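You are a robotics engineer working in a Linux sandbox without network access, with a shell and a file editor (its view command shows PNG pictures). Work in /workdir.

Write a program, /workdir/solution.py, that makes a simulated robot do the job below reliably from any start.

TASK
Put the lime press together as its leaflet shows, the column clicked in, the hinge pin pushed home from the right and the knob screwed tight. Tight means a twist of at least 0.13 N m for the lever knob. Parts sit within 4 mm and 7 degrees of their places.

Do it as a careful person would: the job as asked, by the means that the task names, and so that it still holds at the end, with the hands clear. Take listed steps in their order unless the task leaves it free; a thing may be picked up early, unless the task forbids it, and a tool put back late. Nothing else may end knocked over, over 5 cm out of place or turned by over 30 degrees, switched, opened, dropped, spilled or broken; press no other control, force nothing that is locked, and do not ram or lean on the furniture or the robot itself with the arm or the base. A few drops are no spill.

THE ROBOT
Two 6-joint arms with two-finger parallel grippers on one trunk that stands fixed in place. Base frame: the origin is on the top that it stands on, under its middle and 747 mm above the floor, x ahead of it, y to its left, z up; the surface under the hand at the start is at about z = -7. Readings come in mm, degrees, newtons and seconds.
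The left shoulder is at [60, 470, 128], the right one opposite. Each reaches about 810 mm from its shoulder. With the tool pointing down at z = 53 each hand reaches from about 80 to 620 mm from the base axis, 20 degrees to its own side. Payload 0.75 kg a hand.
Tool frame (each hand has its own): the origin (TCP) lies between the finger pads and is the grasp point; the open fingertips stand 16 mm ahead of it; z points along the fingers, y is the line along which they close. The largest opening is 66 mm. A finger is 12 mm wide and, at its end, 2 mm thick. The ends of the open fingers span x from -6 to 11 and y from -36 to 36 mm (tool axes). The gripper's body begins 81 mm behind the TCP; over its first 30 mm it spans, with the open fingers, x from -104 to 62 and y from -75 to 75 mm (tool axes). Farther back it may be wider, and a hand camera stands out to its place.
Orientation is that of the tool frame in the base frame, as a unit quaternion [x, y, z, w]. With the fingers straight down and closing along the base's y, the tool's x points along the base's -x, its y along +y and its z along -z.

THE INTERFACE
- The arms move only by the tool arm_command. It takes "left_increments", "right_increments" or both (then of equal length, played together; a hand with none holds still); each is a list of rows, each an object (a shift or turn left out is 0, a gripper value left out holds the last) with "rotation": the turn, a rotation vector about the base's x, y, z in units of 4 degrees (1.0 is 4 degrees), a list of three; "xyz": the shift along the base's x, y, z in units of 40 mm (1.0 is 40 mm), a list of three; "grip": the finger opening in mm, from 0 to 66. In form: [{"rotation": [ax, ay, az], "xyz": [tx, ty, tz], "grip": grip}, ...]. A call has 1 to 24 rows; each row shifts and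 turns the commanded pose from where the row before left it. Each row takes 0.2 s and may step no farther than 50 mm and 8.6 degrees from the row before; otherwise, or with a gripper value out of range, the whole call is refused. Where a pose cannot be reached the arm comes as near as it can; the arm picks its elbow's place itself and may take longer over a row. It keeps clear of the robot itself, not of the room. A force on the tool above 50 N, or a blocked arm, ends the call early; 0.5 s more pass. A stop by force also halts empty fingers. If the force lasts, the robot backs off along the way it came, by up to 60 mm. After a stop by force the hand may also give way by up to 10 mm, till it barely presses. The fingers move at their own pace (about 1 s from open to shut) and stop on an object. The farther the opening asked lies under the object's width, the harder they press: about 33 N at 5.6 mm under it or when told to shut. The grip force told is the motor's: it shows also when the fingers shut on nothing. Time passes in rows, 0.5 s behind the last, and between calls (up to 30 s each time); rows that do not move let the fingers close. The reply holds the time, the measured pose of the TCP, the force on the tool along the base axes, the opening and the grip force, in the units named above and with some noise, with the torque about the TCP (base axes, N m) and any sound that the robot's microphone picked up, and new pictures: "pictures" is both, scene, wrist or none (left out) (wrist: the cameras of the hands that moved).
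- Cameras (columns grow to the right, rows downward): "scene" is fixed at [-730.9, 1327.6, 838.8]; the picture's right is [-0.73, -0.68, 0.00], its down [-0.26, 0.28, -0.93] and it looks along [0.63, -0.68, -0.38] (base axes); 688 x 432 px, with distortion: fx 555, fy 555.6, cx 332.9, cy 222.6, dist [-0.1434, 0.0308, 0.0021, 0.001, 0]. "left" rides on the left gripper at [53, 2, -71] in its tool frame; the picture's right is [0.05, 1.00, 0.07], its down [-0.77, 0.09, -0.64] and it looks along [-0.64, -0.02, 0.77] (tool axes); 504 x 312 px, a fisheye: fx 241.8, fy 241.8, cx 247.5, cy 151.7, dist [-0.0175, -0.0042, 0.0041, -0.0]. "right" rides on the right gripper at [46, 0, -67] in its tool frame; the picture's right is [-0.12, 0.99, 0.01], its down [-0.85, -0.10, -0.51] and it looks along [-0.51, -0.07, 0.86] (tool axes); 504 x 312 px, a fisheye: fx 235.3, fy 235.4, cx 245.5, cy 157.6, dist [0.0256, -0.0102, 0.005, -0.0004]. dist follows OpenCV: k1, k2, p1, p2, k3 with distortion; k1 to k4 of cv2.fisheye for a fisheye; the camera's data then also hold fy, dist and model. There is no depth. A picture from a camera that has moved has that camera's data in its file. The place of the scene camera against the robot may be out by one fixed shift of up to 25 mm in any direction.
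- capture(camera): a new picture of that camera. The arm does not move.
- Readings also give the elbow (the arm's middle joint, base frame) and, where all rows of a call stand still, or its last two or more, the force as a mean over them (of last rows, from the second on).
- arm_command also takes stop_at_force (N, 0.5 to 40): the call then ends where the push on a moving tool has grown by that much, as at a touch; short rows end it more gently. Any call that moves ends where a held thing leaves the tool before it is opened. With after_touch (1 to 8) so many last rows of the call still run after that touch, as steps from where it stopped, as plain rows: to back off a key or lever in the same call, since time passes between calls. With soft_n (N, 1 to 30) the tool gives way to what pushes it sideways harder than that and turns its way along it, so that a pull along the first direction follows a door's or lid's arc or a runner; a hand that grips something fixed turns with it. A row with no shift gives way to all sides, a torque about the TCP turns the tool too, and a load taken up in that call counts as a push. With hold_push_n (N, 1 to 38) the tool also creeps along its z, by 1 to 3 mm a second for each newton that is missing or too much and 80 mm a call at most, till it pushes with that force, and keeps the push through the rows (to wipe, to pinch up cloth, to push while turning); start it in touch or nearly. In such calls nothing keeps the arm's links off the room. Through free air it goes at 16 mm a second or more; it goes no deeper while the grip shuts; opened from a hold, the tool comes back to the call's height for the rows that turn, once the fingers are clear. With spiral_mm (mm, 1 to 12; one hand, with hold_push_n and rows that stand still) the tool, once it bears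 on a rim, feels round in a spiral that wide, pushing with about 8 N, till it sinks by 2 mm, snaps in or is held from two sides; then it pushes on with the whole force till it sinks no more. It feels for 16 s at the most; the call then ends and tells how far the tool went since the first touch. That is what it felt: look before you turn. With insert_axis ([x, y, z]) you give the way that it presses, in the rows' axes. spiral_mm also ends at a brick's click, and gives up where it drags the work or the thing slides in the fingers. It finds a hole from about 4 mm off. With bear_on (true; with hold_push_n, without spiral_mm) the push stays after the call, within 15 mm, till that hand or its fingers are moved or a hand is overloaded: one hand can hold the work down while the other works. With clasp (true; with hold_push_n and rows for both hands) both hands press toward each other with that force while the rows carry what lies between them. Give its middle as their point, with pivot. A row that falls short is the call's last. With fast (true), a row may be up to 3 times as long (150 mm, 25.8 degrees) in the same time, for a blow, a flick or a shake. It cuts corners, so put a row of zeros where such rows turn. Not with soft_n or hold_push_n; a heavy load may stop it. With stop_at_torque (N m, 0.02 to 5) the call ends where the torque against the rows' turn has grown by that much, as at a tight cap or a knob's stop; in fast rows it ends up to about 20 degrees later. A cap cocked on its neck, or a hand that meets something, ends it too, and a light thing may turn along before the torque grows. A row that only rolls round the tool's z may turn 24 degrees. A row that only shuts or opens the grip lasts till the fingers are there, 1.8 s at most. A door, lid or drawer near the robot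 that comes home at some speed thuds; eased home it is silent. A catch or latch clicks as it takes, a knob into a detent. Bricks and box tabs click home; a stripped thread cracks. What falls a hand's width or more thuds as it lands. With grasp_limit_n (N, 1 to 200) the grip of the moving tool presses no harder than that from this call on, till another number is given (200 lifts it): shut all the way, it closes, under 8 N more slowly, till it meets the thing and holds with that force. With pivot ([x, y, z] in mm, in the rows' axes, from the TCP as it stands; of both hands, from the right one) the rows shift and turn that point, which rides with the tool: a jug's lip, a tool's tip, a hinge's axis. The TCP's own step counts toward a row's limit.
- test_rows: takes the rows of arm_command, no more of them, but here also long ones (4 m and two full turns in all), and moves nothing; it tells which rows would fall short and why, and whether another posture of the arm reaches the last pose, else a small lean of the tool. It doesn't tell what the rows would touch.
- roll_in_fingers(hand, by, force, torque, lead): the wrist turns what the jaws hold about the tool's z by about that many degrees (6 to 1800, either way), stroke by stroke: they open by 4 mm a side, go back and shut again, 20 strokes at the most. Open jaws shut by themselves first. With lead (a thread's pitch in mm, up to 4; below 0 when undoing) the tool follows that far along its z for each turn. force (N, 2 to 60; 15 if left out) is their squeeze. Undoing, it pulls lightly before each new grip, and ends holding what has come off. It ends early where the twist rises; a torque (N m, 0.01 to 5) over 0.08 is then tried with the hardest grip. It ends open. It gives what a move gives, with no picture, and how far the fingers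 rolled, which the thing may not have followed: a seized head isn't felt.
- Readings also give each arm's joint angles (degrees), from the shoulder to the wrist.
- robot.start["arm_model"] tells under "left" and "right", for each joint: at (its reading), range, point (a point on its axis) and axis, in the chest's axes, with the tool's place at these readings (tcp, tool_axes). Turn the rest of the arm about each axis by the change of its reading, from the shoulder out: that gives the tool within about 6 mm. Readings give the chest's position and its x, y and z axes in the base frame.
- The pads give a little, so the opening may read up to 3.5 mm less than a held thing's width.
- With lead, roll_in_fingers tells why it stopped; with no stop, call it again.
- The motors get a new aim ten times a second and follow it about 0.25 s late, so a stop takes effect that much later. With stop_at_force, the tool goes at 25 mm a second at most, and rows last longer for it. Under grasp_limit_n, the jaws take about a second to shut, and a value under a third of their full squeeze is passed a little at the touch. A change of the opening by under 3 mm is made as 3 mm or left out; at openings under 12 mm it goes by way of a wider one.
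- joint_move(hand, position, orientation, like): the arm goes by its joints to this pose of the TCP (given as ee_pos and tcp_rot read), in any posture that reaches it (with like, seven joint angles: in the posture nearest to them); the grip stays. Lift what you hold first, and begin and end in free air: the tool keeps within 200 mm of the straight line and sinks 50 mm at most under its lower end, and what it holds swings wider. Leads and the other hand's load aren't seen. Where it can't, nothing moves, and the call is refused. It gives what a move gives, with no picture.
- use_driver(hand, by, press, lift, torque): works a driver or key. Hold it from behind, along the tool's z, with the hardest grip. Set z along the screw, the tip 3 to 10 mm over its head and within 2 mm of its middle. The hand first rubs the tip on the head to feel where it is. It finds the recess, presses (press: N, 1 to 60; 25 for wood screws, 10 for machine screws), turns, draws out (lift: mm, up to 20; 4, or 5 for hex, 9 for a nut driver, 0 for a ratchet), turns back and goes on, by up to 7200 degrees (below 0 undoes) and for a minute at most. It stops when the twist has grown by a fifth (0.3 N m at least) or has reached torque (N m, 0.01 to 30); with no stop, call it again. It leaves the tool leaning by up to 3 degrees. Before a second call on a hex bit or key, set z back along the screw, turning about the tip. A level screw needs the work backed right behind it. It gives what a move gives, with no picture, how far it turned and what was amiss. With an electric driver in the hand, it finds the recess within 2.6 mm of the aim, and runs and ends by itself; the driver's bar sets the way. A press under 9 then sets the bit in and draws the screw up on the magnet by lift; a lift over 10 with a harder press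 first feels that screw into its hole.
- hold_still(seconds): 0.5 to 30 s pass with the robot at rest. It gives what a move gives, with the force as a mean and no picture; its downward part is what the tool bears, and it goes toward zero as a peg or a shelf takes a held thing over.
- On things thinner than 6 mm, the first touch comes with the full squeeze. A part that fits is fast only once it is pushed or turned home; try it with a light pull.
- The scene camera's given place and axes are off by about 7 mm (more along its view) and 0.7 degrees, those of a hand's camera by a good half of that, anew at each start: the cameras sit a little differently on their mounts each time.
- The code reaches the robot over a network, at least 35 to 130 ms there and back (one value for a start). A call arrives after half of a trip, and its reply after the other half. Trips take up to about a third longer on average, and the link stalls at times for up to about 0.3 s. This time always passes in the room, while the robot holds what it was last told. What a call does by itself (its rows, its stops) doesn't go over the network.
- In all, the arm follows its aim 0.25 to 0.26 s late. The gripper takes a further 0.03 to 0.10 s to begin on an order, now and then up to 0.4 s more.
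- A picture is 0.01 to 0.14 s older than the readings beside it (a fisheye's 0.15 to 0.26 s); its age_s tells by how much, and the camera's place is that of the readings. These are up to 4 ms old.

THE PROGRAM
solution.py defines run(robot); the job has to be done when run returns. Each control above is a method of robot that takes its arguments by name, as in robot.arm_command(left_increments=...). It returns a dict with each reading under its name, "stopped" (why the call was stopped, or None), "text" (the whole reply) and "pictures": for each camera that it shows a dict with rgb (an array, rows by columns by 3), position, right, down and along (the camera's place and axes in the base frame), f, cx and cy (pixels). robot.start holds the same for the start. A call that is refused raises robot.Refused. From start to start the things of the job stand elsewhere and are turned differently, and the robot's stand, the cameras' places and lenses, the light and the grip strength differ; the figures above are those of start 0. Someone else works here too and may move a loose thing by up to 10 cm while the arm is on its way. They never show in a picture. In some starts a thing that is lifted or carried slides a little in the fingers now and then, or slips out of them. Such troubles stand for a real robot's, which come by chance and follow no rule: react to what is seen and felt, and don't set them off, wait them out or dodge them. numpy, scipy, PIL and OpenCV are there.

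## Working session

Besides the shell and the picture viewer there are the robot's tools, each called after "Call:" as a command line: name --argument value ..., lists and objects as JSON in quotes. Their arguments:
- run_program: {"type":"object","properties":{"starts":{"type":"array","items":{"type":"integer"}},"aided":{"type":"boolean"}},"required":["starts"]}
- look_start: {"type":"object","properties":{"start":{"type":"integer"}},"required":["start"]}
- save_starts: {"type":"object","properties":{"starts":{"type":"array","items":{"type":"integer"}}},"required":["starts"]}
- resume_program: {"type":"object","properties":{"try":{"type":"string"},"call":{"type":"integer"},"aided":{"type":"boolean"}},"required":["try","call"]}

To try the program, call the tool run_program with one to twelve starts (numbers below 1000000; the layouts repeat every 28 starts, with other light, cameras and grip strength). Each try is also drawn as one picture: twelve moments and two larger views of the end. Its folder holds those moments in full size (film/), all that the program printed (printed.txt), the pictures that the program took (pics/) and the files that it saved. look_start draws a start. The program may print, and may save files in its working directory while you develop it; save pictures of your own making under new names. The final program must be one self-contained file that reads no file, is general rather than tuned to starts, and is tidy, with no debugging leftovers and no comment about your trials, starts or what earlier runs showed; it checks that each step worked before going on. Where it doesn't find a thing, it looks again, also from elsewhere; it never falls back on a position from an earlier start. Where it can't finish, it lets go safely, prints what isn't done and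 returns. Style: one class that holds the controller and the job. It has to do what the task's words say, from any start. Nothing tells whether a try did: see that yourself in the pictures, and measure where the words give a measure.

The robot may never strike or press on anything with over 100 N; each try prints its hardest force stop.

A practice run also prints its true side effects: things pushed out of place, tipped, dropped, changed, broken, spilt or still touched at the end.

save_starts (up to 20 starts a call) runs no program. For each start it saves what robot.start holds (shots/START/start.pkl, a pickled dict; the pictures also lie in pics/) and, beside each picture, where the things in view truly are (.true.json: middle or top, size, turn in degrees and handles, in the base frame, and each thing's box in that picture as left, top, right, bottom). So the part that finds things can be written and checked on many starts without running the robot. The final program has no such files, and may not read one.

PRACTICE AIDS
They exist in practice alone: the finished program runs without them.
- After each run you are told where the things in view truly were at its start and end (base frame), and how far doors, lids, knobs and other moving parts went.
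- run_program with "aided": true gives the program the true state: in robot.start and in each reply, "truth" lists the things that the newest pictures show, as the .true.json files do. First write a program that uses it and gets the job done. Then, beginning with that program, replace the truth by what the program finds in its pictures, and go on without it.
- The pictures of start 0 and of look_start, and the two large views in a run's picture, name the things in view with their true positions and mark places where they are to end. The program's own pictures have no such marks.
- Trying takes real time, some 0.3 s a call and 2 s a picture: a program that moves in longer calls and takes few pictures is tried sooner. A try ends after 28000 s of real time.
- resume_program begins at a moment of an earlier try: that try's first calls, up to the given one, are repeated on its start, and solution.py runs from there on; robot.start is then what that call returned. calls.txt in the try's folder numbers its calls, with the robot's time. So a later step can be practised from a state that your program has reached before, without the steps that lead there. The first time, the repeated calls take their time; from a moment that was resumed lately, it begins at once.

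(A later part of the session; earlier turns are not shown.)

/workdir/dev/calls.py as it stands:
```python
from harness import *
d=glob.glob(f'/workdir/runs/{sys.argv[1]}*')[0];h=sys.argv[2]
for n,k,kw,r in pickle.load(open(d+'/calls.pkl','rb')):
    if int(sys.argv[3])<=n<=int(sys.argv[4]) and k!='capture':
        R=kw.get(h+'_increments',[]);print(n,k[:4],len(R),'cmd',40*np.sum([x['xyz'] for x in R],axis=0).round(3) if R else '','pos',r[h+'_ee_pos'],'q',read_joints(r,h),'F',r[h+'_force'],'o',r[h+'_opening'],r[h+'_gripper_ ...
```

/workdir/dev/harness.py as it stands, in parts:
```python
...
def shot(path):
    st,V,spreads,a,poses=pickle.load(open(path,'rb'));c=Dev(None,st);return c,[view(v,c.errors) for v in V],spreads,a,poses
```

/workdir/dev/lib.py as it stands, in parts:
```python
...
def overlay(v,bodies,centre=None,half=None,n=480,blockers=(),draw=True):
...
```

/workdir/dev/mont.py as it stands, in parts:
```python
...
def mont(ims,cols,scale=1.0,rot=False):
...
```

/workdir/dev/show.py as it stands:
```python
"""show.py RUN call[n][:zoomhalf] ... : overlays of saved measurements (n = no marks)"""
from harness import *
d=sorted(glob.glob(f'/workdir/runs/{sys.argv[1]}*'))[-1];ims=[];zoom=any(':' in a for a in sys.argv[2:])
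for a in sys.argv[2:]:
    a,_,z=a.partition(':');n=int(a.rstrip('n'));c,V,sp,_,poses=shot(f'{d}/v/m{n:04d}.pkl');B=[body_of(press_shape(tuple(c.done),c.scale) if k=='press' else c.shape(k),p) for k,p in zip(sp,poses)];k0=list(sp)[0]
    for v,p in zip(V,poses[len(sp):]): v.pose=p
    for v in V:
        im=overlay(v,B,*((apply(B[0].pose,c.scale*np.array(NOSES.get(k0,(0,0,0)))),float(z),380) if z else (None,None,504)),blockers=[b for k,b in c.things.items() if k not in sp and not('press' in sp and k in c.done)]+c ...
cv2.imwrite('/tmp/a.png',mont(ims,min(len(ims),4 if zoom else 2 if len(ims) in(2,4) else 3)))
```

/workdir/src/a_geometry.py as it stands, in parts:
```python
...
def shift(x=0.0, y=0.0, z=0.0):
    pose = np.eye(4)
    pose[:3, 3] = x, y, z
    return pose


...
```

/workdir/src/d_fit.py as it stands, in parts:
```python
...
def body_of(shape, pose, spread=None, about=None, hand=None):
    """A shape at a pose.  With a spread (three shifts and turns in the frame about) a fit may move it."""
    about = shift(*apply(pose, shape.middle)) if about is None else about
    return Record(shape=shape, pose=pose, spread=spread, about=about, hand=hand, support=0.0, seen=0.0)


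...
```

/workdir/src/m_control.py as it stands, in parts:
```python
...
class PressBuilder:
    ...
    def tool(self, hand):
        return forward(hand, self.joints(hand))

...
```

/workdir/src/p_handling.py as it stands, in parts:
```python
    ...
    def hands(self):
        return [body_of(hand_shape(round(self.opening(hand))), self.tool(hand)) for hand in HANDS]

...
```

Call:
run_program --starts '[11,1,6,9]' --aided true

```text
start 11: the program ran to its end; ended at 269 s after 188 calls; force stops 0; side effects: none; picture: runs/037_start11/film.png
truly, at the start (base frame, mm): lime press base middle [389.0, -45.0, 41.0], turned -79.0 degrees; steel juice cup middle [293.0, -190.0, 23.0], turned -162.0 degrees; funnel holder middle [457.0, -256.0, 11.0], turned 59.0 degrees; press funnel middle [196.0, 153.0, 17.0], turned 29.0 degrees; strainer cone middle [145.0, -266.0, 15.0], turned -95.0 degrees; return spring middle [306.0, -319.0, 20.0], turned 159.0 degrees; press head middle [375.0, -429.0, 14.0], turned 59.0 degrees; press lever middle [523.0, -79.0, 22.0], turned 1.0 degrees; hinge pin middle [439.0, 142.0, 17.0], turned 28.0 degrees; press column middle [487.0, 185.0, 91.0], turned 90.0 degrees; lever knob middle [220.0, -84.0, 12.0], turned 132.0 degrees; blue clay cup middle [441.0, 467.0, 25.0], turned -77.0 degrees; green clay cup middle [307.0, 441.0, 25.0], turned -119.0 degrees; yellow clay cup middle [257.0, 530.0, 25.0], turned -116.0 degrees; deck rest middle [422.0, 696.0, 4.0], turned -76.0 degrees; tasting carrier leaflet middle [649.0, 712.0, 139.0], turned -90.0 degrees
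truly, at the end (base frame, mm): lime press base middle [308.0, -46.0, 41.0], turned 1.0 degrees; steel juice cup middle [293.0, -190.0, 23.0], turned -162.0 degrees; funnel holder middle [457.0, -256.0, 11.0], turned 59.0 degrees; press funnel middle [196.0, 153.0, 17.0], turned 29.0 degrees; strainer cone middle [145.0, -266.0, 15.0], turned -95.0 degrees; return spring middle [306.0, -319.0, 20.0], turned 159.0 degrees; press head middle [375.0, -429.0, 14.0], turned 59.0 degrees; press lever middle [523.0, -79.0, 22.0], turned 1.0 degrees; hinge pin middle [438.0, 144.0, 17.0], turned 29.0 degrees; press column middle [308.0, 4.0, 137.0], turned 1.0 degrees; lever knob middle [220.0, -84.0, 12.0], turned 132.0 degrees; press parts rack middle [416.0, 146.0, 18.0], turned -89.0 degrees; lime press leaflet middle [654.0, -353.0, 139.0], turned -90.0 degrees

start 1: the program ran to its end; ended at 645 s after 426 calls; force stops 0; side effects: none; picture: runs/037_start1/film.png
truly, at the start (base frame, mm): lime press base middle [315.0, -7.0, 41.0], turned 84.0 degrees; steel juice cup middle [240.0, -180.0, 23.0], turned -42.0 degrees; funnel holder middle [376.0, -202.0, 12.0], turned -80.0 degrees; press funnel middle [477.0, 255.0, 18.0], turned 100.0 degrees; strainer cone middle [376.0, -429.0, 16.0], turned 165.0 degrees; return spring middle [155.0, -245.0, 21.0], turned 46.0 degrees; press head middle [161.0, -46.0, 15.0], turned -25.0 degrees; press lever middle [187.0, 170.0, 23.0], turned -127.0 degrees; hinge pin middle [327.0, 291.0, 8.0], turned -2.0 degrees; press column middle [499.0, 172.0, 89.0], turned 84.0 degrees; lever knob middle [95.0, 77.0, 14.0], turned 129.0 degrees; press parts rack middle [427.0, 141.0, 19.0], turned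 -96.0 degrees; lime press leaflet middle [563.0, -352.0, 130.0], turned -98.0 degrees; green clay cup middle [333.0, 395.0, 27.0], turned -129.0 degrees
truly, at the end (base frame, mm): lime press base middle [182.0, 81.0, 41.0], turned 39.0 degrees; steel juice cup middle [240.0, -180.0, 23.0], turned -42.0 degrees; funnel holder middle [376.0, -202.0, 12.0], turned -80.0 degrees; press funnel middle [477.0, 255.0, 18.0], turned 100.0 degrees; strainer cone middle [376.0, -429.0, 16.0], turned 165.0 degrees; return spring middle [155.0, -245.0, 21.0], turned 46.0 degrees; press head middle [153.0, -63.0, 15.0], turned -32.0 degrees; press lever middle [196.0, 208.0, 23.0], turned -126.0 degrees; hinge pin middle [327.0, 291.0, 8.0], turned -2.0 degrees; press column middle [152.0, 119.0, 133.0], turned 39.0 degrees; lever knob middle [95.0, 77.0, 14.0], turned 128.0 degrees; green clay cup middle [333.0, 395.0, 27.0], turned -129.0 degrees; yellow clay cup middle [332.0, 499.0, 27.0], turned -133.0 degrees; blue clay cup middle [436.0, 483.0, 27.0], turned -43.0 degrees; lime press leaflet middle [563.0, -352.0, 130.0], turned -98.0 degrees

start 6: the program ran to its end; ended at 1029 s after 841 calls; force stops 0; side effects: none; picture: runs/037_start6/film.png
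truly, at the start (base frame, mm): lime press base middle [344.0, -84.0, 35.0], turned -85.0 degrees; steel juice cup middle [193.0, -67.0, 17.0], turned 150.0 degrees; funnel holder middle [272.0, -248.0, 5.0], turned -93.0 degrees; press funnel middle [548.0, 165.0, 11.0], turned 99.0 degrees; strainer cone middle [10.0, -181.0, 10.0], turned -119.0 degrees; return spring middle [195.0, -443.0, 14.0], turned 80.0 degrees; press head middle [335.0, -363.0, 8.0], turned -87.0 degrees; press lever middle [393.0, 145.0, 26.0], turned 68.0 degrees; hinge pin middle [458.0, 218.0, 4.0], turned 87.0 degrees; press column middle [489.0, 165.0, 85.0], turned 70.0 degrees; lever knob middle [239.0, 48.0, 7.0], turned -89.0 degrees; press parts rack middle [409.0, 151.0, 12.0], turned -110.0 degrees; lime press leaflet middle [561.0, -326.0, 125.0], turned -91.0 degrees; green clay cup middle [341.0, 409.0, 19.0], turned -128.0 degrees
truly, at the end (base frame, mm): lime press base middle [158.0, -20.0, 35.0], turned 44.0 degrees; steel juice cup middle [175.0, -37.0, 28.0], turned 151.0 degrees; funnel holder middle [155.0, -17.0, 90.0], turned 44.0 degrees; press funnel middle [175.0, -39.0, 79.0], turned 12.0 degrees; strainer cone middle [175.0, -39.0, 106.0], turned -75.0 degrees; return spring middle [195.0, -443.0, 14.0], turned 80.0 degrees; press head middle [335.0, -363.0, 8.0], turned -87.0 degrees; press lever middle [390.0, 146.0, 26.0], turned 69.0 degrees; hinge pin middle [457.0, 219.0, 4.0], turned 85.0 degrees; press column middle [124.0, 16.0, 131.0], turned 44.0 degrees; lever knob middle [239.0, 48.0, 7.0], turned -89.0 degrees; green clay cup middle [341.0, 409.0, 19.0], turned -128.0 degrees; yellow clay cup middle [287.0, 520.0, 19.0], turned -100.0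 degrees; blue clay cup middle [366.0, 493.0, 19.0], turned -119.0 degrees; lime press leaflet middle [561.0, -326.0, 125.0], turned -91.0 degrees; press parts rack middle [406.0, 153.0, 12.0], turned -109.0 degrees

start 9: the program ran to its end; ended at 572 s after 320 calls; force stops 0; side effects: none; picture: runs/037_start9/film.png
truly, at the start (base frame, mm): lime press base middle [303.0, -168.0, 45.0], turned 75.0 degrees; steel juice cup middle [145.0, -156.0, 26.0], turned 102.0 degrees; funnel holder middle [402.0, -329.0, 13.0], turned 168.0 degrees; press funnel middle [406.0, 40.0, 30.0], turned 144.0 degrees; strainer cone middle [166.0, -289.0, 18.0], turned 108.0 degrees; return spring middle [296.0, -304.0, 23.0], turned -109.0 degrees; press head middle [287.0, -453.0, 17.0], turned 18.0 degrees; press lever middle [115.0, 58.0, 25.0], turned 166.0 degrees; hinge pin middle [374.0, 181.0, 20.0], turned -117.0 degrees; press column middle [455.0, 186.0, 97.0], turned 123.0 degrees; lever knob middle [296.0, -53.0, 15.0], turned -180.0 degrees; blue clay cup middle [420.0, 463.0, 24.0], turned -76.0 degrees; green clay cup middle [302.0, 425.0, 24.0], turned -128.0 degrees; yellow clay cup middle [244.0, 504.0, 24.0], turned -119.0 degrees; deck rest middle [419.0, 685.0, 5.0], turned -91.0 degrees; tasting carrier leaflet middle [655.0, 681.0, 132.0], turned -91.0 degrees
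truly, at the end (base frame, mm): lime press base middle [235.0, -124.0, 45.0], turned 56.0 degrees; steel juice cup middle [136.0, -161.0, 26.0], turned 111.0 degrees; funnel holder middle [402.0, -329.0, 13.0], turned 168.0 degrees; press funnel middle [406.0, 40.0, 30.0], turned 144.0 degrees; strainer cone middle [166.0, -289.0, 18.0], turned 108.0 degrees; return spring middle [296.0, -304.0, 23.0], turned -109.0 degrees; press head middle [287.0, -453.0, 17.0], turned 18.0 degrees; press lever middle [115.0, 58.0, 25.0], turned 166.0 degrees; hinge pin middle [305.0, 395.0, 9.0], turned -168.0 degrees; press column middle [192.0, -95.0, 145.0], turned 56.0 degrees; lever knob middle [296.0, -53.0, 15.0], turned -180.0 degrees; green clay cup middle [302.0, 425.0, 24.0], turned -128.0 degrees; yellow clay cup middle [244.0, 504.0, 24.0], turned -119.0 degrees; blue clay cup middle [420.0, 463.0, 24.0], turned -76.0 degrees; lime press leaflet middle [610.0, -382.0, 132.0], turned -91.0 degrees
```

```bash
cd /workdir; dev/sm 037
```

```text
037_start1: scale 0.9 table 0.5 bas58 hol71 hea64 lea68 rac66 col66 lev60 cup62 fun54 con59 spr59 kno82 pin67|site [260.1 50.0] -75.6 [] 8 21.2|144 HEARD snap|153 !! the column is 4 mm and 1 degrees off its seat.|256 !! the column doesn't click in.|326 !! no hand can move the column.|376 !! no hand can move the column.|424 STOPPED stopped in row 8 (right hand): the arm was blocked (hand on something outside); the commanded pose|424 !! Giving up, as the right arm was stopped: stopped in row 8 (right hand): the arm was blocked (hand on so|== end call 426 t 645.1 cpu 57|
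037_start11: scale 1.0 table -2.8 bas72 hol69 hea63 lea71 rac70 col67 lev59 cup60 fun57 con62 spr57 kno84 pin65|site [306.3 0.7] -89.9 [] 9 22.5|167 HEARD snap|176 !! the column is 4 mm and 3 degrees off its seat.|186 !! the left arm has no free path.|187 !! Giving up, as the left arm has no free path. Not fitted: column, cup, holder, funnel, cone, spring, hea|187 !! The left hand isn't clear, as the left arm has no free path.|== end call 188 t 268.8 cpu 49|
037_start6: scale 1.0 table -3.6 bas73 hol70 hea66 lea81 rac66 col64 lev59 cup63 fun51 con52 spr60 kno84 pin61|site [126.7 13.7] -44.9 ['cup'] 19 27.4|208 HEARD snap|col[-0.8 0.9 1.0]|cup[0.6 0.7 0.9]|428 !! the holder catches on the column.|hol[0.4 0.2 0.7]|612 !! the funnel is 7 mm and 7 degrees off its seat.|fun[-0.4 1.7 0.9]|699 !! the press isn't where it was.|799 !! the cone doesn't show in its place.|809 !! no hand can move the cone.|819 !! no hand can move the cone.|829 !! no hand can move the cone.|839 !! Giving up, as no hand can move the cone. Not fitted: cone, spring, head, lever, pin, knob|== end call 841 t 1029.2 cpu 73|
037_start9: scale 1.0 table -7.0 bas57 hol70 hea64 lea79 rac66 col69 lev56 cup56 fun52 con55 spr41 kno82 pin49|site [226.4 -94.4] -45.2 [] 6 20.3|155 HEARD snap|col[-0.0 0.9 0.7]|169 !! the cup isn't where it was.|199 !! no hand can move the cup.|229 !! no hand can move the cup.|259 !! no hand can move the cup.|288 !! no hand can move the cup.|318 !! Giving up, as no hand can move the cup. Not fitted: cup, holder, funnel, cone, spring, head, lever, pin|== end call 320 t 571.8 cpu 68|
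```

```bash
cd /workdir && cat > dev/lg <<'E'
#!/bin/bash
# lg RUN [from to]
d=$(ls -d /workdir/runs/${1} /workdir/runs/${1}* 2>/dev/null | if [ -d "/workdir/runs/${1}" ] && [ -n "$1" ]; then head -1; else tail -1; fi)
sed 's/  */ /g;s/\[ /[/g;s/ \]/]/g;s/np.float64//g;s/-0\. /0 /g;s/-0\.\]/0]/g;s/\([0-9]\)\. /\1 /g;s/\([0-9]\)\.\]/\1]/g;s/\([[ -]\)0\./\1./g' $d/log.txt | awk -v a=${2:-0} -v b=${3:-99999} '{if ($1 ~ /^[0-9]+$/) n=$1; if (n+0>=a && n+0<=b && ($1!="==" || $2=="end")) print}'
E
dev/lg 037_start11 40 190;  dev/lg 037_start1 40 153
```

```text
54 # grasp base right c1.0 [0 -1 66 122 122 -11]
58 m base s0.64/222 [.5 0 .6 -.1 -.3 -.3]
63 adv -2.0 n4 [1 .8 2.2] F [-5 -4 0]
64 grip 41.9 32.7
90 m base s0.62/232 [1.1 -2 .2 -.1 0 .1]
90 # grasp column left c0.5 [-5 0 99 0 135 0]
95 m column s0.71/154 [-2.1 .6 -1 -.2 .7 1.7]
101 adv .0 n5 [-.9 1.2 -.9] F [-4 5 0]
102 grip 13.2 33.3
106 m column s0.69/145 [-2.3 .1 1.9 -.5 1.4 -.1]
109 m column s0.72/146 [-.8 .2 .4 -.4 .1 -.2]
115 m press s0.75/133 [-.2 -2.1 .3 0 0 .8]
119 adv -.7 n4 [1.7 0 .7] F [1 -2 1]
127 m column s0.72/420 [-.9 .1 -2.5 -.4 -2.3 -.1] press s0.68/212 [.4 -.1 -.2 0 0 -.6]
127 m column s0.71/419 [-.1 0 -.1 -.3 0 .2] base s0.69/214 [.1 .1 .2 -.1 .1 0]
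140 adv -.7 n13 [-.2 -.4 .7] F [1 -1 1]
143 adv -.5 n3 [.7 -.2 .5] F [1 0 1]
151 adv 7.6 n8 [-.7 .4 -7.5] F [-1 3 8]
154 adv 7.2 n3 [-1.2 1.1 -7] F [-1 4 13]
156 adv 7.2 n2 [-1.2 1.3 -7] F [0 3 16]
167 HEARD snap
167 adv 31.3 n11 [-.1 .8 -31.1] F [-1 3 25]
176 m press s0.65/164 [.2 -.6 .4 0 0 .1]
176 m column s0.73/257 [.1 .5 .6 4.3 1.2 .6]
176 !! Trying again, as the column is 4 mm and 3 degrees off its seat.
186 m press s0.68/320 [.2 .4 -.3 0 0 -.2]
186 m column s0.76/182 [-.9 0 -1.9 -2.8 -.9 -1.4]
186 # grasp column right c0.4 [-5 0 99 0 135 0]
186 !! Trying again, as the left arm has no free path.
187 !! Giving up, as the left arm has no free path. Not fitted: column, cup, holder, funnel, cone, spring, head, lever, pin, knob
187 !! The left hand isn't clear, as the left arm has no free path.
== end call 188 t 268.8 cpu 49
54 # grasp base right c0.0 [0 2 64 -127 127 0]
57 m base s0.64/283 [-.5 0 1.5 .6 -.5 0]
62 adv .6 n4 [-.2 -.3 -.6] F [0 2 1]
63 grip 40.3 33.1
87 m base s0.67/249 [.4 -1.1 -.7 .1 0 0]
87 # grasp column left c0.5 [-4 0 96 0 145 0]
91 m column s0.77/126 [.3 -.1 -1.8 .4 .1 -.2]
97 adv -.3 n5 [-.6 .1 -.1] F [-4 2 0]
98 grip 12.8 32.9
102 m column s0.79/99 [.3 .1 -.1 -.1 -.8 .1]
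105 m column s0.77/102 [-.5 0 .5 -.2 1 .1]
109 m press s0.76/60 [.1 .7 -1 0 0 0]
112 adv .6 n3 [.2 0 -.6] F [2 -5 0]
118 m column s0.77/99 [.1 0 0 -.2 0 .1] press s0.73/98 [.2 -.3 -.3 0 0 -.2]
118 m column s0.77/101 [.1 0 .2 -.2 0 .1] base s0.73/99 [.1 -.2 0 .1 .1 0]
130 adv .1 n12 [-.1 -1.1 -.1] F [-2 -1 1]
133 adv -2.3 n3 [.2 0 2.3] F [1 0 2]
143 adv 1.6 n10 [-.1 1 -1.5] F [0 0 10]
144 HEARD snap
144 adv 26.6 n1 [.7 1.1 -26.6] F [-2 3 11]
153 m press s0.65/106 [-.6 -1.1 .5 0 0 .4]
153 m column s0.76/160 [-.3 .7 .2 1.2 .4 0]
153 !! Trying again, as the column is 4 mm and 1 degrees off its seat.
```

```bash
cd /workdir/dev && sed -i "s#d=sorted(glob.glob(f'/workdir/runs/{sys.argv\[1\]}\*'))\[-1\]#d=sorted(glob.glob(f'/workdir/runs/{sys.argv[1]}*'))[0]#" show.py && sed -i "s#d=glob.glob(f'/workdir/runs/{sys.argv\[1\]}\*')\[0\]#d=sorted(glob.glob(f'/workdir/runs/{sys.argv[1]}*'))[0]#" calls.py && python3 show.py 037_start11 127 176 && cp /tmp/a.png /tmp/b.png && python3 show.py 037_start1 118 153 && python3 -c "
import cv2,numpy as np
cv2.imwrite('/tmp/a.png',np.vstack([cv2.imread('/tmp/b.png'),cv2.imread('/tmp/a.png')]))"
```

```text
(no output)
```

View /tmp/a.png

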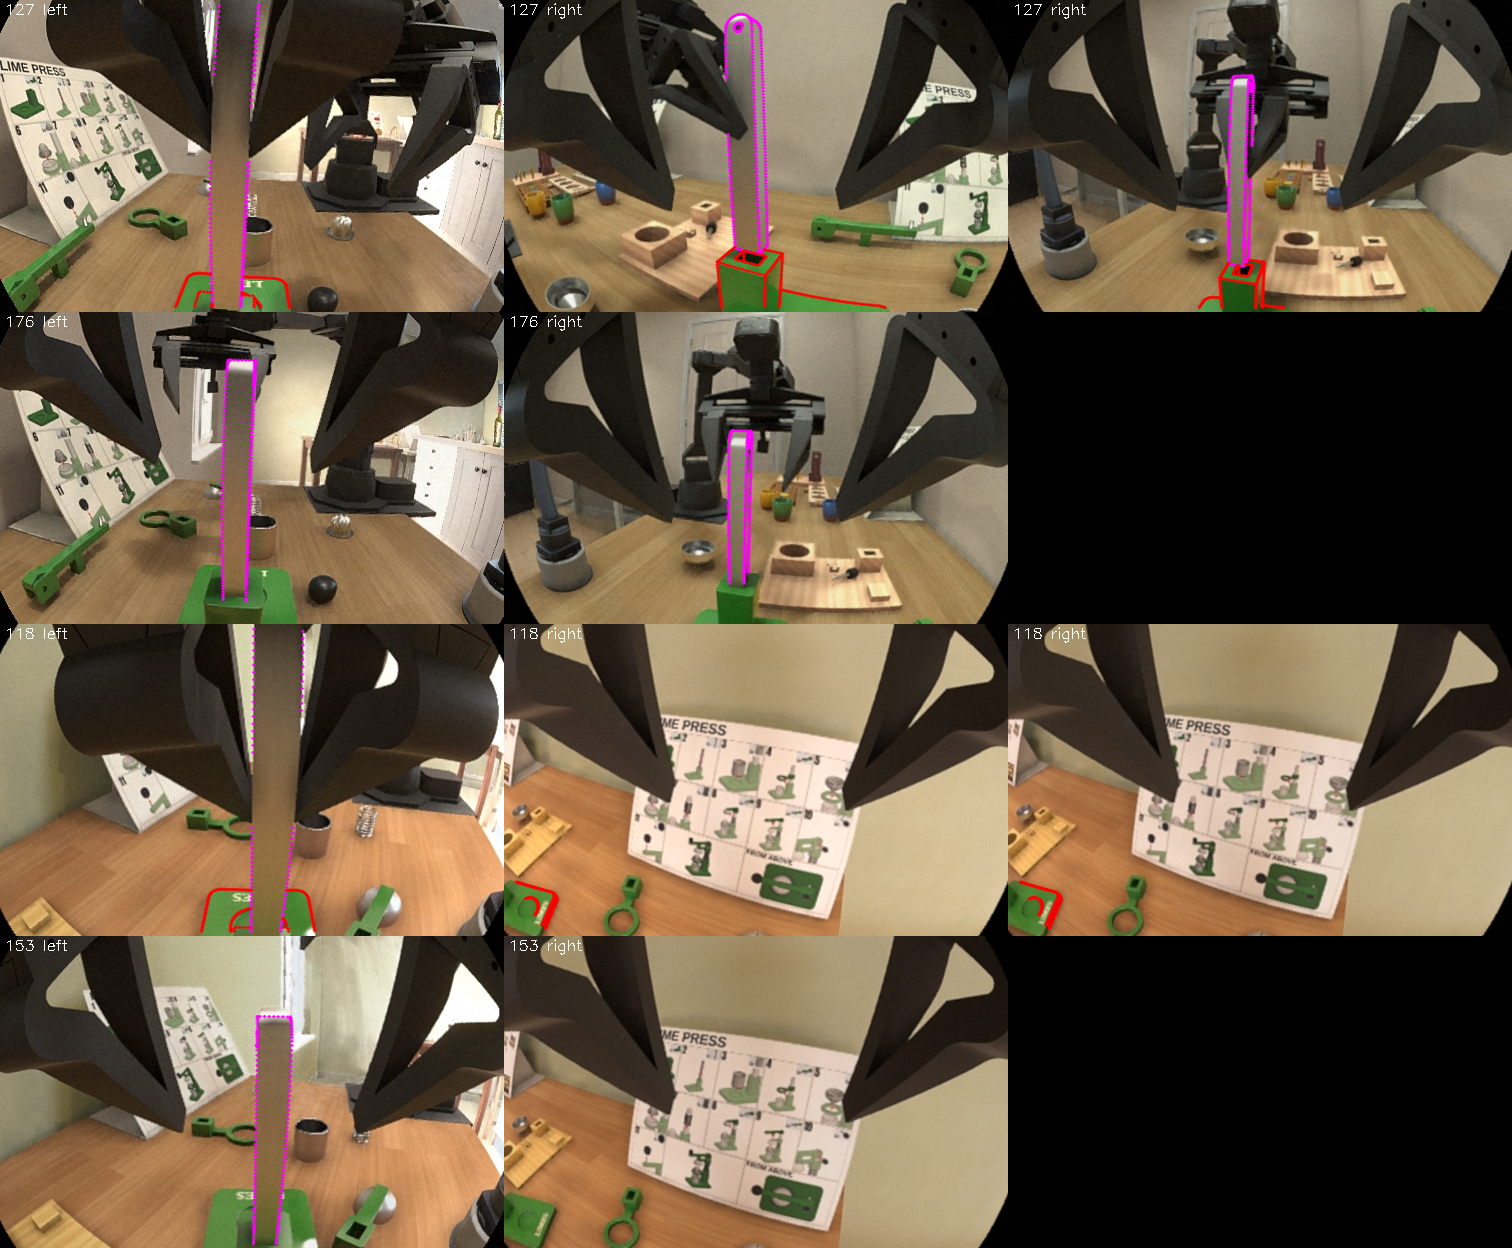

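```bash
cd /workdir && dev/lg 037_start9 50 200 | grep -v adv; echo; dev/lg 037_start6 270 700 | cut -c1-120 | awk '/adv/{n++; if (n>7) next} !/adv/{n=0} {print}'
```

```text
54 # grasp base right c0.0 [0 2 68 -127 127 0]
58 m base s0.61/237 [.2 -.4 1.3 .6 .9 .2]
65 grip 43.7 32.5
85 m base s0.62/241 [-.6 -3.7 7.4 .1 .2 7.7]
85 # grasp column left c0.5 [-5 0 102 0 135 0]
89 m column s0.77/113 [-.7 -.3 -.7 .2 -.3 .2]
95 grip 13.9 32.0
99 m column s0.82/112 [-.6 .2 .2 .4 .3 -.3]
102 m column s0.81/111 [-.3 .2 0 .3 -.2 -.3]
107 m press s0.69/129 [-.2 -.8 0 0 0 0]
117 m column s0.75/373 [-4.1 .2 -3.6 .4 .2 -.2] press s0.67/256 [-.6 -.1 -.7 0 -.1 .4]
117 m column s0.74/369 [-.3 .1 -.5 .4 -.1 -.2] base s0.68/262 [-.1 .1 .3 .1 -.1 -.1]
155 HEARD snap
164 m press s0.66/164 [.1 .7 -.2 0 0 -.4]
164 m column s0.76/246 [.4 .2 -3.8 1.5 .6 .7]
164 ## fitted column [-.02 .92 .75]
164 # grasp cup left c7.1 [-6 0 44 0 130 0]
169 m cup s0.17/1 [-1.9 -1.6 0 0 0 -.2]
169 m cup s0.18/1 [-.2 -.2 0 0 0 0]
169 !! Trying again, as the cup isn't where it was.
179 m press s0.70/397 [1.3 -1.3 -2.9 -.1 -.2 .6]
179 m cup s0.64/34 [-7 -5.8 .8 .4 -2.4 -.1]
199 !! Trying again, as no hand can move the cup.

274 adv -1.4 n5 [0 .6 1.5] F [-2 -2 1]
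275 grip 29.2 33.2
278 m holder s0.63/256 [-.1 .1 .1 0 .2 -.4]
281 m holder s0.61/255 [0 .1 -.1 0 0 -.3]
285 adv -2.4 n4 [1.3 .6 2.4] F [-3 -4 0]
289 adv 6.4 n4 [-1.7 -1.5 -6.4] F [0 3 13]
295 m holder s0.65/193 [-.1 -.1 -.2 .5 -.3 .2]
295 # grasp holder right c1.0 [5 0 27 -166 0 69]
298 m holder s0.65/220 [-.3 .1 .4 -.5 .3 -.2]
303 adv .3 n4 [-.7 -1.1 -.5] F [0 0 2]
304 grip 29.2 32.9
307 m holder s0.42/286 [.2 .1 -.4 -.1 .2 -.5]
307 m holder s0.42/286 [0 .1 0 -.1 0 -.5]
307 m holder s0.24/296 [-1.4 -.9 -.2 0 -1.8 -.3]
307 m holder s0.43/286 [1.6 .1 -7.2 0 2 -.5]
307 m holder s0.21/242 [1.3 0 2 -.1 2.1 .2]
307 m holder s0.22/240 [-.6 .1 .4 .1 -.8 0]
307 m holder s0.19/255 [3.3 -.1 -1.1 -.1 5.1 -.3]
307 m holder s0.33/274 [-2.5 -.1 -1.8 .1 1.5 -.6]
307 m holder s0.17/217 [-1.5 -.2 -3.9 -.2 -3 .1]
307 m holder s0.18/233 [1.1 -.2 -4.7 -.2 -3.3 0]
307 m holder s0.22/228 [3.4 0 3.7 0 6.6 0]
307 m holder s0.21/228 [-.1 0 .3 0 -.4 0]
311 m holder s0.39/286 [.1 .1 0 0 0 -.4]
311 m holder s0.39/286 [0 .1 0 0 0 -.4]
311 m holder s0.23/294 [-1.5 -.9 -.3 -.1 -2.1 -.5]
311 m holder s0.39/286 [1.6 .1 -6.7 0 2.1 -.4]
311 m holder s0.21/239 [2.4 .2 4.6 -.2 4.1 .3]
311 m holder s0.20/238 [-.2 .1 .2 -.2 -.1 .3]
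311 m holder s0.17/259 [.1 -.4 -3.5 -.1 -2 -.3]
311 m holder s0.23/291 [-2.1 -.6 8 0 9.5 -.1]
311 m holder s0.18/249 [-4.2 -.2 5.5 -.3 -.8 .1]
311 m holder s0.16/270 [-6.1 .2 10.5 .2 -1.6 0]
311 m holder s0.16/232 [2.1 -.1 2.6 -.1 .9 -.2]
311 m holder s0.18/227 [.3 -.1 4.1 .1 -4.5 -.3]
316 m press s0.62/105 [-1.4 -1.7 0 0 0 -2]
318 adv .5 n2 [-.3 .5 -.5] F [4 8 1]
325 m holder s0.49/492 [0 .1 0 0 -.2 -.4] press s0.68/161 [.2 -.4 .4 0 0 .1]
325 m holder s0.50/491 [0 .2 0 0 .1 -.3] column s0.64/70 [-.1 .1 .3 .1 .1 .2]
335 adv .8 n10 [-.3 .2 -.8] F [2 2 1]
341 adv 4.3 n6 [.1 0 -4.3] F [2 -3 11]
344 adv .3 n2 [.2 .5 .3] F [-1 -3 -3]
349 adv 5.7 n5 [.4 -.7 -5.7] F [2 -2 10]
352 adv .4 n2 [.4 .8 .4] F [-1 -2 -4]
358 adv 4.0 n6 [.5 -.1 -4] F [-1 -4 4]
362 adv -.6 n3 [-.7 1.5 -.6] F [0 -1 -4]
428 !! Trying again, as the holder catches on the column.
434 adv .7 n5 [-1.4 .5 .7] F [1 0 -4]
438 m holder s0.40/288 [.1 .3 .2 -.1 .1 -.2]
438 m holder s0.40/287 [0 .3 0 -.2 0 -.2]
438 m holder s0.22/292 [-1.9 -.7 -2.1 0 -4.1 .1]
438 m holder s0.26/289 [.4 -.2 -3.8 .1 -.3 .8]
438 m holder s0.24/232 [2.5 .4 2 0 3.1 .1]
438 m holder s0.22/232 [.1 -.1 .1 0 .2 -.2]
438 m holder s0.22/256 [3.1 .6 -.7 0 4.7 -.4]
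438 m holder s0.36/275 [-2.5 -.2 -1.2 0 1.7 -.1]
438 m holder s0.22/215 [-2.6 -.2 -.3 -.1 -2 -.1]
438 m holder s0.19/258 [-5.6 -.7 10.5 -.1 0 -.1]
438 m holder s0.19/240 [1.8 0 3.1 0 7.3 -.2]
438 m holder s0.19/228 [.9 0 2.4 0 -3.9 .1]
441 adv -.6 n3 [.7 .8 .6] F [-5 -5 1]
446 adv 6.2 n5 [0 0 -6.1] F [-5 -4 3]
452 m holder s0.64/232 [-.1 -.5 .8 -.6 -.6 .3]
462 m press s0.67/401 [3 3.9 1.5 0 .3 .9]
462 m holder s0.66/82 [.7 1.2 -.6 -.3 .8 -.1]
481 # grasp holder right c0.8 [5 0 27 -166 0 69]
485 m holder s0.64/232 [-.7 -.6 .5 .2 -.3 -.1]
490 adv -.0 n4 [.1 .6 .2] F [-1 -1 1]
491 grip 29.2 32.8
494 m holder s0.39/289 [.2 -.1 -1.1 0 0 -.5]
494 m holder s0.39/289 [0 -.1 0 0 0 -.5]
494 m holder s0.23/302 [-1.9 -.9 -2.2 -.1 -2.5 -.6]
494 m holder s0.24/296 [.4 -.4 -5.1 -.4 -.6 1.2]
494 m holder s0.26/153 [2.7 -.2 1.6 -.1 3.2 0]
494 m holder s0.24/158 [-.6 -.2 .3 .1 -.6 -.5]
494 m holder s0.22/269 [3.5 -.1 -.1 -.1 6 -.4]
494 m holder s0.37/280 [-2.8 -.5 -3.1 0 1.4 -.5]
494 m holder s0.21/194 [-5 -.4 2.6 -.6 -3 .4]
494 m holder s0.22/206 [-3 -.7 5.6 -.3 1 .2]
494 m holder s0.18/247 [2.6 -.1 2.7 .1 8.1 .1]
494 m holder s0.18/248 [.1 -.1 -.3 .1 1 -.2]
497 m holder s0.34/291 [.3 0 -.6 0 .3 -.5]
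497 m holder s0.35/293 [-.1 .1 -.4 0 -.3 -.6]
497 m holder s0.36/311 [-.5 -1.3 6.7 0 3.6 -.3]
497 m holder s0.31/306 [1.6 -.7 -2.5 -.1 3 -.2]
497 m holder s0.21/158 [2.5 -.2 3.1 0 3.5 -.3]
497 m holder s0.20/148 [.6 -.2 -.4 0 .5 -.4]
497 m holder s0.18/271 [1.9 -.1 1.9 0 3.7 -.2]
497 m holder s0.20/298 [-5.4 .8 4.3 .2 3.1 .5]
497 m holder s0.19/193 [-4.5 .3 1.7 .1 -3.2 0]
497 m holder s0.20/255 [-8.1 -.2 12.6 -.2 -2.6 .1]
497 m holder s0.17/242 [2.8 0 4.5 0 8.2 -.3]
497 m holder s0.19/244 [-.2 0 1 0 -1.9 -.3]
502 m press s0.66/110 [-3.5 -3.5 -.1 0 0 -.7]
503 adv .2 n1 [-1.7 -.4 -.3] F [3 7 1]
510 m holder s0.45/497 [.1 -.1 -.8 -.1 -.1 -.5] press s0.68/159 [0 0 -.2 0 0 .1]
510 m holder s0.47/496 [0 0 -.2 0 .2 -.4] column s0.68/75 [.3 -.1 -.2 .2 -.2 .4]
522 adv -.1 n12 [0 .6 0] F [2 4 2]
526 adv .8 n4 [-.3 .5 -.8] F [0 -1 0]
544 adv -.0 n18 [-.8 0 0] F [3 4 3]
555 adv 3.5 n11 [-.8 -.3 -3.4] F [0 -3 11]
563 m press s0.70/172 [.7 .3 -1.5 .3 -.3 .3]
563 m holder s0.55/243 [-.3 .5 -.4 0 .1 .5]
563 ## fitted holder [.46 .28 .74]
563 # grasp funnel left c1.9 [2 28 47 0 175 0]
567 m funnel s0.71/209 [2.6 -.6 -1.2 -.3 0 -1]
572 adv -1.5 n4 [-.3 -.8 1.5] F [-8 5 -1]
573 grip 1.7 32.8
576 m funnel s0.56/199 [-1.6 .5 .9 -.4 .3 0]
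579 m funnel s0.42/203 [-.3 .4 .6 -.2 8.1 0]
579 m funnel s0.42/203 [0 .4 .1 -.1 .2 0]
579 m funnel s0.43/203 [-1.4 .3 -5.9 -.1 8.3 0]
579 m funnel s0.43/203 [0 .4 -.2 -.1 0 0]
579 m funnel s0.43/204 [-.3 .4 .7 -.2 -3.6 0]
579 m funnel s0.42/203 [0 .4 0 -.1 -.1 0]
579 m funnel s0.42/203 [-.4 .4 .6 -.2 19.9 0]
579 m funnel s0.42/203 [0 .4 .1 -.2 .4 0]
579 m funnel s0.29/168 [-2.8 -.5 2 -.2 -9.6 .1]
579 m funnel s0.43/203 [2.7 .4 -.7 -.1 -7.9 .1]
579 m funnel s0.28/195 [-2 -.3 1.8 -.3 27.9 0]
579 m funnel s0.42/203 [1.5 .4 -1.2 -.1 6.3 .1]
583 m press s0.50/152 [1.5 1.7 .8 0 -.1 .8]
583 m press s0.51/152 [-.1 0 .1 0 -.1 .1]
583 adv .5 n0 [1.3 8.2 .6] F [3 -9 0]
589 m funnel s0.42/203 [-.1 .4 -.2 -.3 -.5 .1] press s0.51/153 [0 0 -.2 0 -.1 0]
589 m funnel s0.43/205 [.1 .3 .2 -.1 .3 0] holder s0.39/101 [0 -.1 -.4 .1 .1 -.2]
593 adv .8 n4 [.1 .4 -.8] F [3 -9 -1]
604 adv 6.0 n11 [-.8 .9 -6] F [3 -9 7]
612 m press s0.58/180 [.7 .3 0 0 .1 -.2]
612 m funnel s0.65/218 [.5 -1.5 2.2 -6.2 -.3 -.7]
612 !! Trying again, as the funnel is 7 mm and 7 degrees off its seat.
622 m press s0.61/407 [.6 1.3 1.5 -.1 .4 -.5]
622 m funnel s0.51/204 [.2 0 -.8 -.2 -1 .5]
622 m funnel s0.45/200 [-.1 -.3 -.5 -1.6 1.6 1.1]
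622 m funnel s0.51/201 [.7 -3.8 2.1 -6.3 -1.8 .4]
622 m funnel s0.41/199 [-.4 -.5 -.5 -2.6 2.6 .7]
622 m funnel s0.50/204 [.2 -3.2 -6.7 -6.3 -1.8 .2]
622 m funnel s0.49/202 [.6 -.7 -1.6 -.7 .1 .7]
622 m funnel s0.34/215 [-6.2 3 -5.4 -4.1 5.2 .4]
622 m funnel s0.50/206 [5.8 -5.8 -10.2 -2.3 -6.5 1.3]
622 # grasp funnel right c2.0 [2 28 47 0 175 0]
626 m funnel s0.55/224 [-2.5 -2.9 -.9 -1.7 -.3 .8]
626 m funnel s0.55/221 [0 0 0 -.3 .2 1]
631 adv -2.4 n4 [0 1.9 2.2] F [-2 -5 -1]
632 grip 1.7 32.6
635 m funnel s0.38/209 [.4 .4 1.5 .1 -7.2 0]
635 m funnel s0.38/209 [0 .4 .1 .1 -.2 0]
635 m funnel s0.38/208 [1.1 .4 -5.1 .2 -7.3 0]
635 m funnel s0.38/209 [.1 .4 -.2 .1 -.1 0]
635 m funnel s0.47/201 [.2 .8 .1 -.3 -14.1 0]
635 m funnel s0.38/209 [.2 .4 1.4 .1 -5.2 0]
635 m funnel s0.38/209 [.4 .4 1.5 .1 4.5 0]
635 m funnel s0.38/209 [0 .4 .1 .1 .1 0]
635 m funnel s0.25/172 [-4.4 -.5 2.9 -.1 -9.7 0]
635 m funnel s0.27/179 [2.8 .7 -1.4 -.1 -14 0]
635 m funnel s0.38/209 [.4 .4 1.3 0 17.6 0]
635 m funnel s0.38/209 [0 .4 .3 .1 .9 0]
638 m funnel s0.48/205 [-.1 .9 -.3 -.3 1.1 0]
638 m funnel s0.48/205 [0 .9 0 -.3 0 0]
638 m funnel s0.35/209 [.4 .6 -5.7 .2 -4.2 0]
638 m funnel s0.48/205 [-.1 .8 -1.5 -.3 5.1 0]
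638 m funnel s0.48/204 [-.1 .9 -.3 -.3 -10.7 0]
638 m funnel s0.48/205 [0 .9 0 -.3 -.2 0]
638 m funnel s0.36/207 [.1 .5 1.2 .1 7 0]
638 m funnel s0.48/204 [-.3 .8 -1.4 -.3 5.9 0]
638 m funnel s0.27/175 [-2.8 -1.4 1 -.3 -7.2 .2]
638 m funnel s0.49/201 [2.9 .9 -.4 -.3 -17.5 .1]
638 m funnel s0.36/203 [.2 .7 .4 0 18.4 0]
638 m funnel s0.48/205 [-.4 .8 -.6 -.3 8.5 0]
642 m press s0.56/201 [-2.5 -2.6 -2.5 0 -.2 1]
645 adv -.4 n3 [.1 -.1 .3] F [2 7 1]
651 m funnel s0.49/199 [0 .9 .1 -.3 -.3 0] press s0.57/214 [-.1 -.3 -.3 0 -.1 -.3]
651 m funnel s0.45/207 [.1 .7 .5 -.1 -1.2 0] holder s0.52/111 [-.3 -.5 .5 .1 .2 -.3]
656 adv .0 n5 [0 -1.5 .2] F [0 0 2]
668 adv 2.2 n12 [.4 1.2 -2] F [0 0 7]
676 m press s0.57/222 [-.2 .3 -.1 0 -.1 0]
676 m funnel s0.59/220 [.1 .1 .8 0 .2 .7]
676 ## fitted funnel [-.41 1.74 .96]
676 # grasp cone right c4.4 [-2 0 20 0 155 0]
680 m cone s0.53/90 [.2 .8 -.8 0 -.3 -.4]
680 m cone s0.52/90 [.2 .1 -.3 .2 -.2 -.6]
686 adv -.5 n5 [-.3 .8 .7] F [2 -4 4]
687 grip 35.4 33.0
690 m cone s0.34/96 [-1.2 .2 2.6 -.1 2.8 0]
690 m cone s0.33/96 [-.2 .4 1 0 1.4 0]
690 m cone s0.36/98 [-2.9 .1 .2 0 5.8 0]
690 m cone s0.35/97 [.1 .2 .1 .1 1.4 0]
690 m cone s0.34/98 [-.7 .3 3 0 -5.6 0]
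690 m cone s0.35/97 [-.3 .6 1.1 0 0 0]
690 m cone s0.32/97 [-1.4 .4 1.4 .1 11.3 0]
690 m cone s0.32/97 [-.1 .3 1.7 -.1 3.2 0]
690 m cone s0.16/92 [-1 .3 4.6 0 -2.3 0]
690 m cone s0.36/98 [1.3 .2 2.4 0 -12.2 0]
690 m cone s0.26/94 [-3.2 -.3 1.9 0 6 0]
690 m cone s0.30/91 [-1.8 -.8 4 0 9.7 0]
695 m cone s0.29/99 [.3 .2 4.9 0 9.8 0]
695 m cone s0.35/100 [.2 .1 .1 .1 3.6 -.1]
695 m cone s0.34/99 [-1.2 .2 -1.3 0 8.3 0]
695 m cone s0.33/100 [.4 .2 -.6 .1 3.9 -.1]
695 m cone s0.34/100 [1 .1 4.2 .1 1.6 -.1]
695 m cone s0.37/100 [-.1 .1 .7 .1 .5 -.1]
695 m cone s0.35/99 [-.2 .3 2.8 -.1 14.8 0]
695 m cone s0.28/100 [.2 .2 1.9 0 7 0]
695 m cone s0.20/91 [-.6 0 5.3 0 1.1 -.1]
695 m cone s0.37/100 [3.1 .1 -.1 .1 -11.6 -.1]
695 m cone s0.27/98 [-.6 .4 -2.1 .1 18.6 0]
695 m cone s0.32/98 [1 .2 6.1 0 13 0]
699 m press s0.41/330 [-.2 1.3 -1.6 .1 0 -.3]
699 m press s0.41/329 [0 .1 -.4 .1 0 0]
699 !! Trying again, as the press isn't where it was.
700 adv -1.6 n0 [-1.1 7.8 -1.6] F [0 0 -1]
```

```bash
cd /workdir/dev && cat > /tmp/s.py <<'E'
import sys; sys.path.insert(0,'/workdir/dev')
from harness import *
ims=[];d='/workdir/runs/037_start6/v/'
for n,name in ((325,'holder'),(589,'funnel'),(651,'funnel'),(699,'cone')):
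    c,V,sp,_,poses=shot(f'{d}m{n:04d}.pkl');b=c.things[name];v=V[0]
    for spread in (IN_HAND,(1.5,1.5,1.5,2,3,2)):
        B=body_of(b.shape,b.pose,np.array(spread),c.tool(b.hand)@shift(*PAD),b.hand);fit([v],[B],c.hands(),(6,3,1.5,1),b.hand);print(name,round(B.support,2),B.change,B.doubt)
        if spread==IN_HAND: ims.append(overlay(v,[B],blockers=c.hands(),n=756))
cv2.imwrite('/tmp/a.png',mont(ims,2));print(c.errors)
E
python3 /tmp/s.py
```

```text
holder 0.41 [ 0.09  0.28  0.02 -0.04  0.18 -0.13] [0.05 0.07 0.09 0.16 0.07 0.06]
holder 0.42 [ 0.09  0.55  0.02 -0.98  0.18 -0.23] [0.05 0.09 0.09 0.25 0.07 0.06]
funnel 0.43 [ 0.13  0.02 -0.28 -0.04  0.05  0.02] [0.11 0.09 0.27 0.18 0.3  0.2 ]
funnel 0.44 [-0.71  0.03 -2.8  -2.88 -1.36  2.17] [0.51 0.11 0.52 0.49 0.39 1.05]
funnel 0.5 [ 0.17  0.25 -0.54 -0.18  0.1   0.02] [0.12 0.11 0.23 0.17 0.28 0.2 ]
funnel 0.49 [ 0.06  0.57 -2.19 -1.57  0.04  0.91] [0.54 0.14 0.37 0.34 0.29 1.14]
cone 0.35 [ 0.14  0.82  0.94 -0.05  5.15  0.03] [0.24 0.09 0.23 0.19 0.87 0.2 ]
cone 0.39 [-0.49  1.23  1.42 -1.95  2.12  1.36] [0.21 0.09 0.23 0.94 0.89 1.48]
[-0.78 -0.1  -0.21  2.94  1.39  2.21 -6.75  0.45 -2.56 -0.39 -0.01  0.02  1.07 -0.44 -0.23 -1.59  0.08 -4.37  4.43  1.77  6.05  0.14 -0.01 -0.31]
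```

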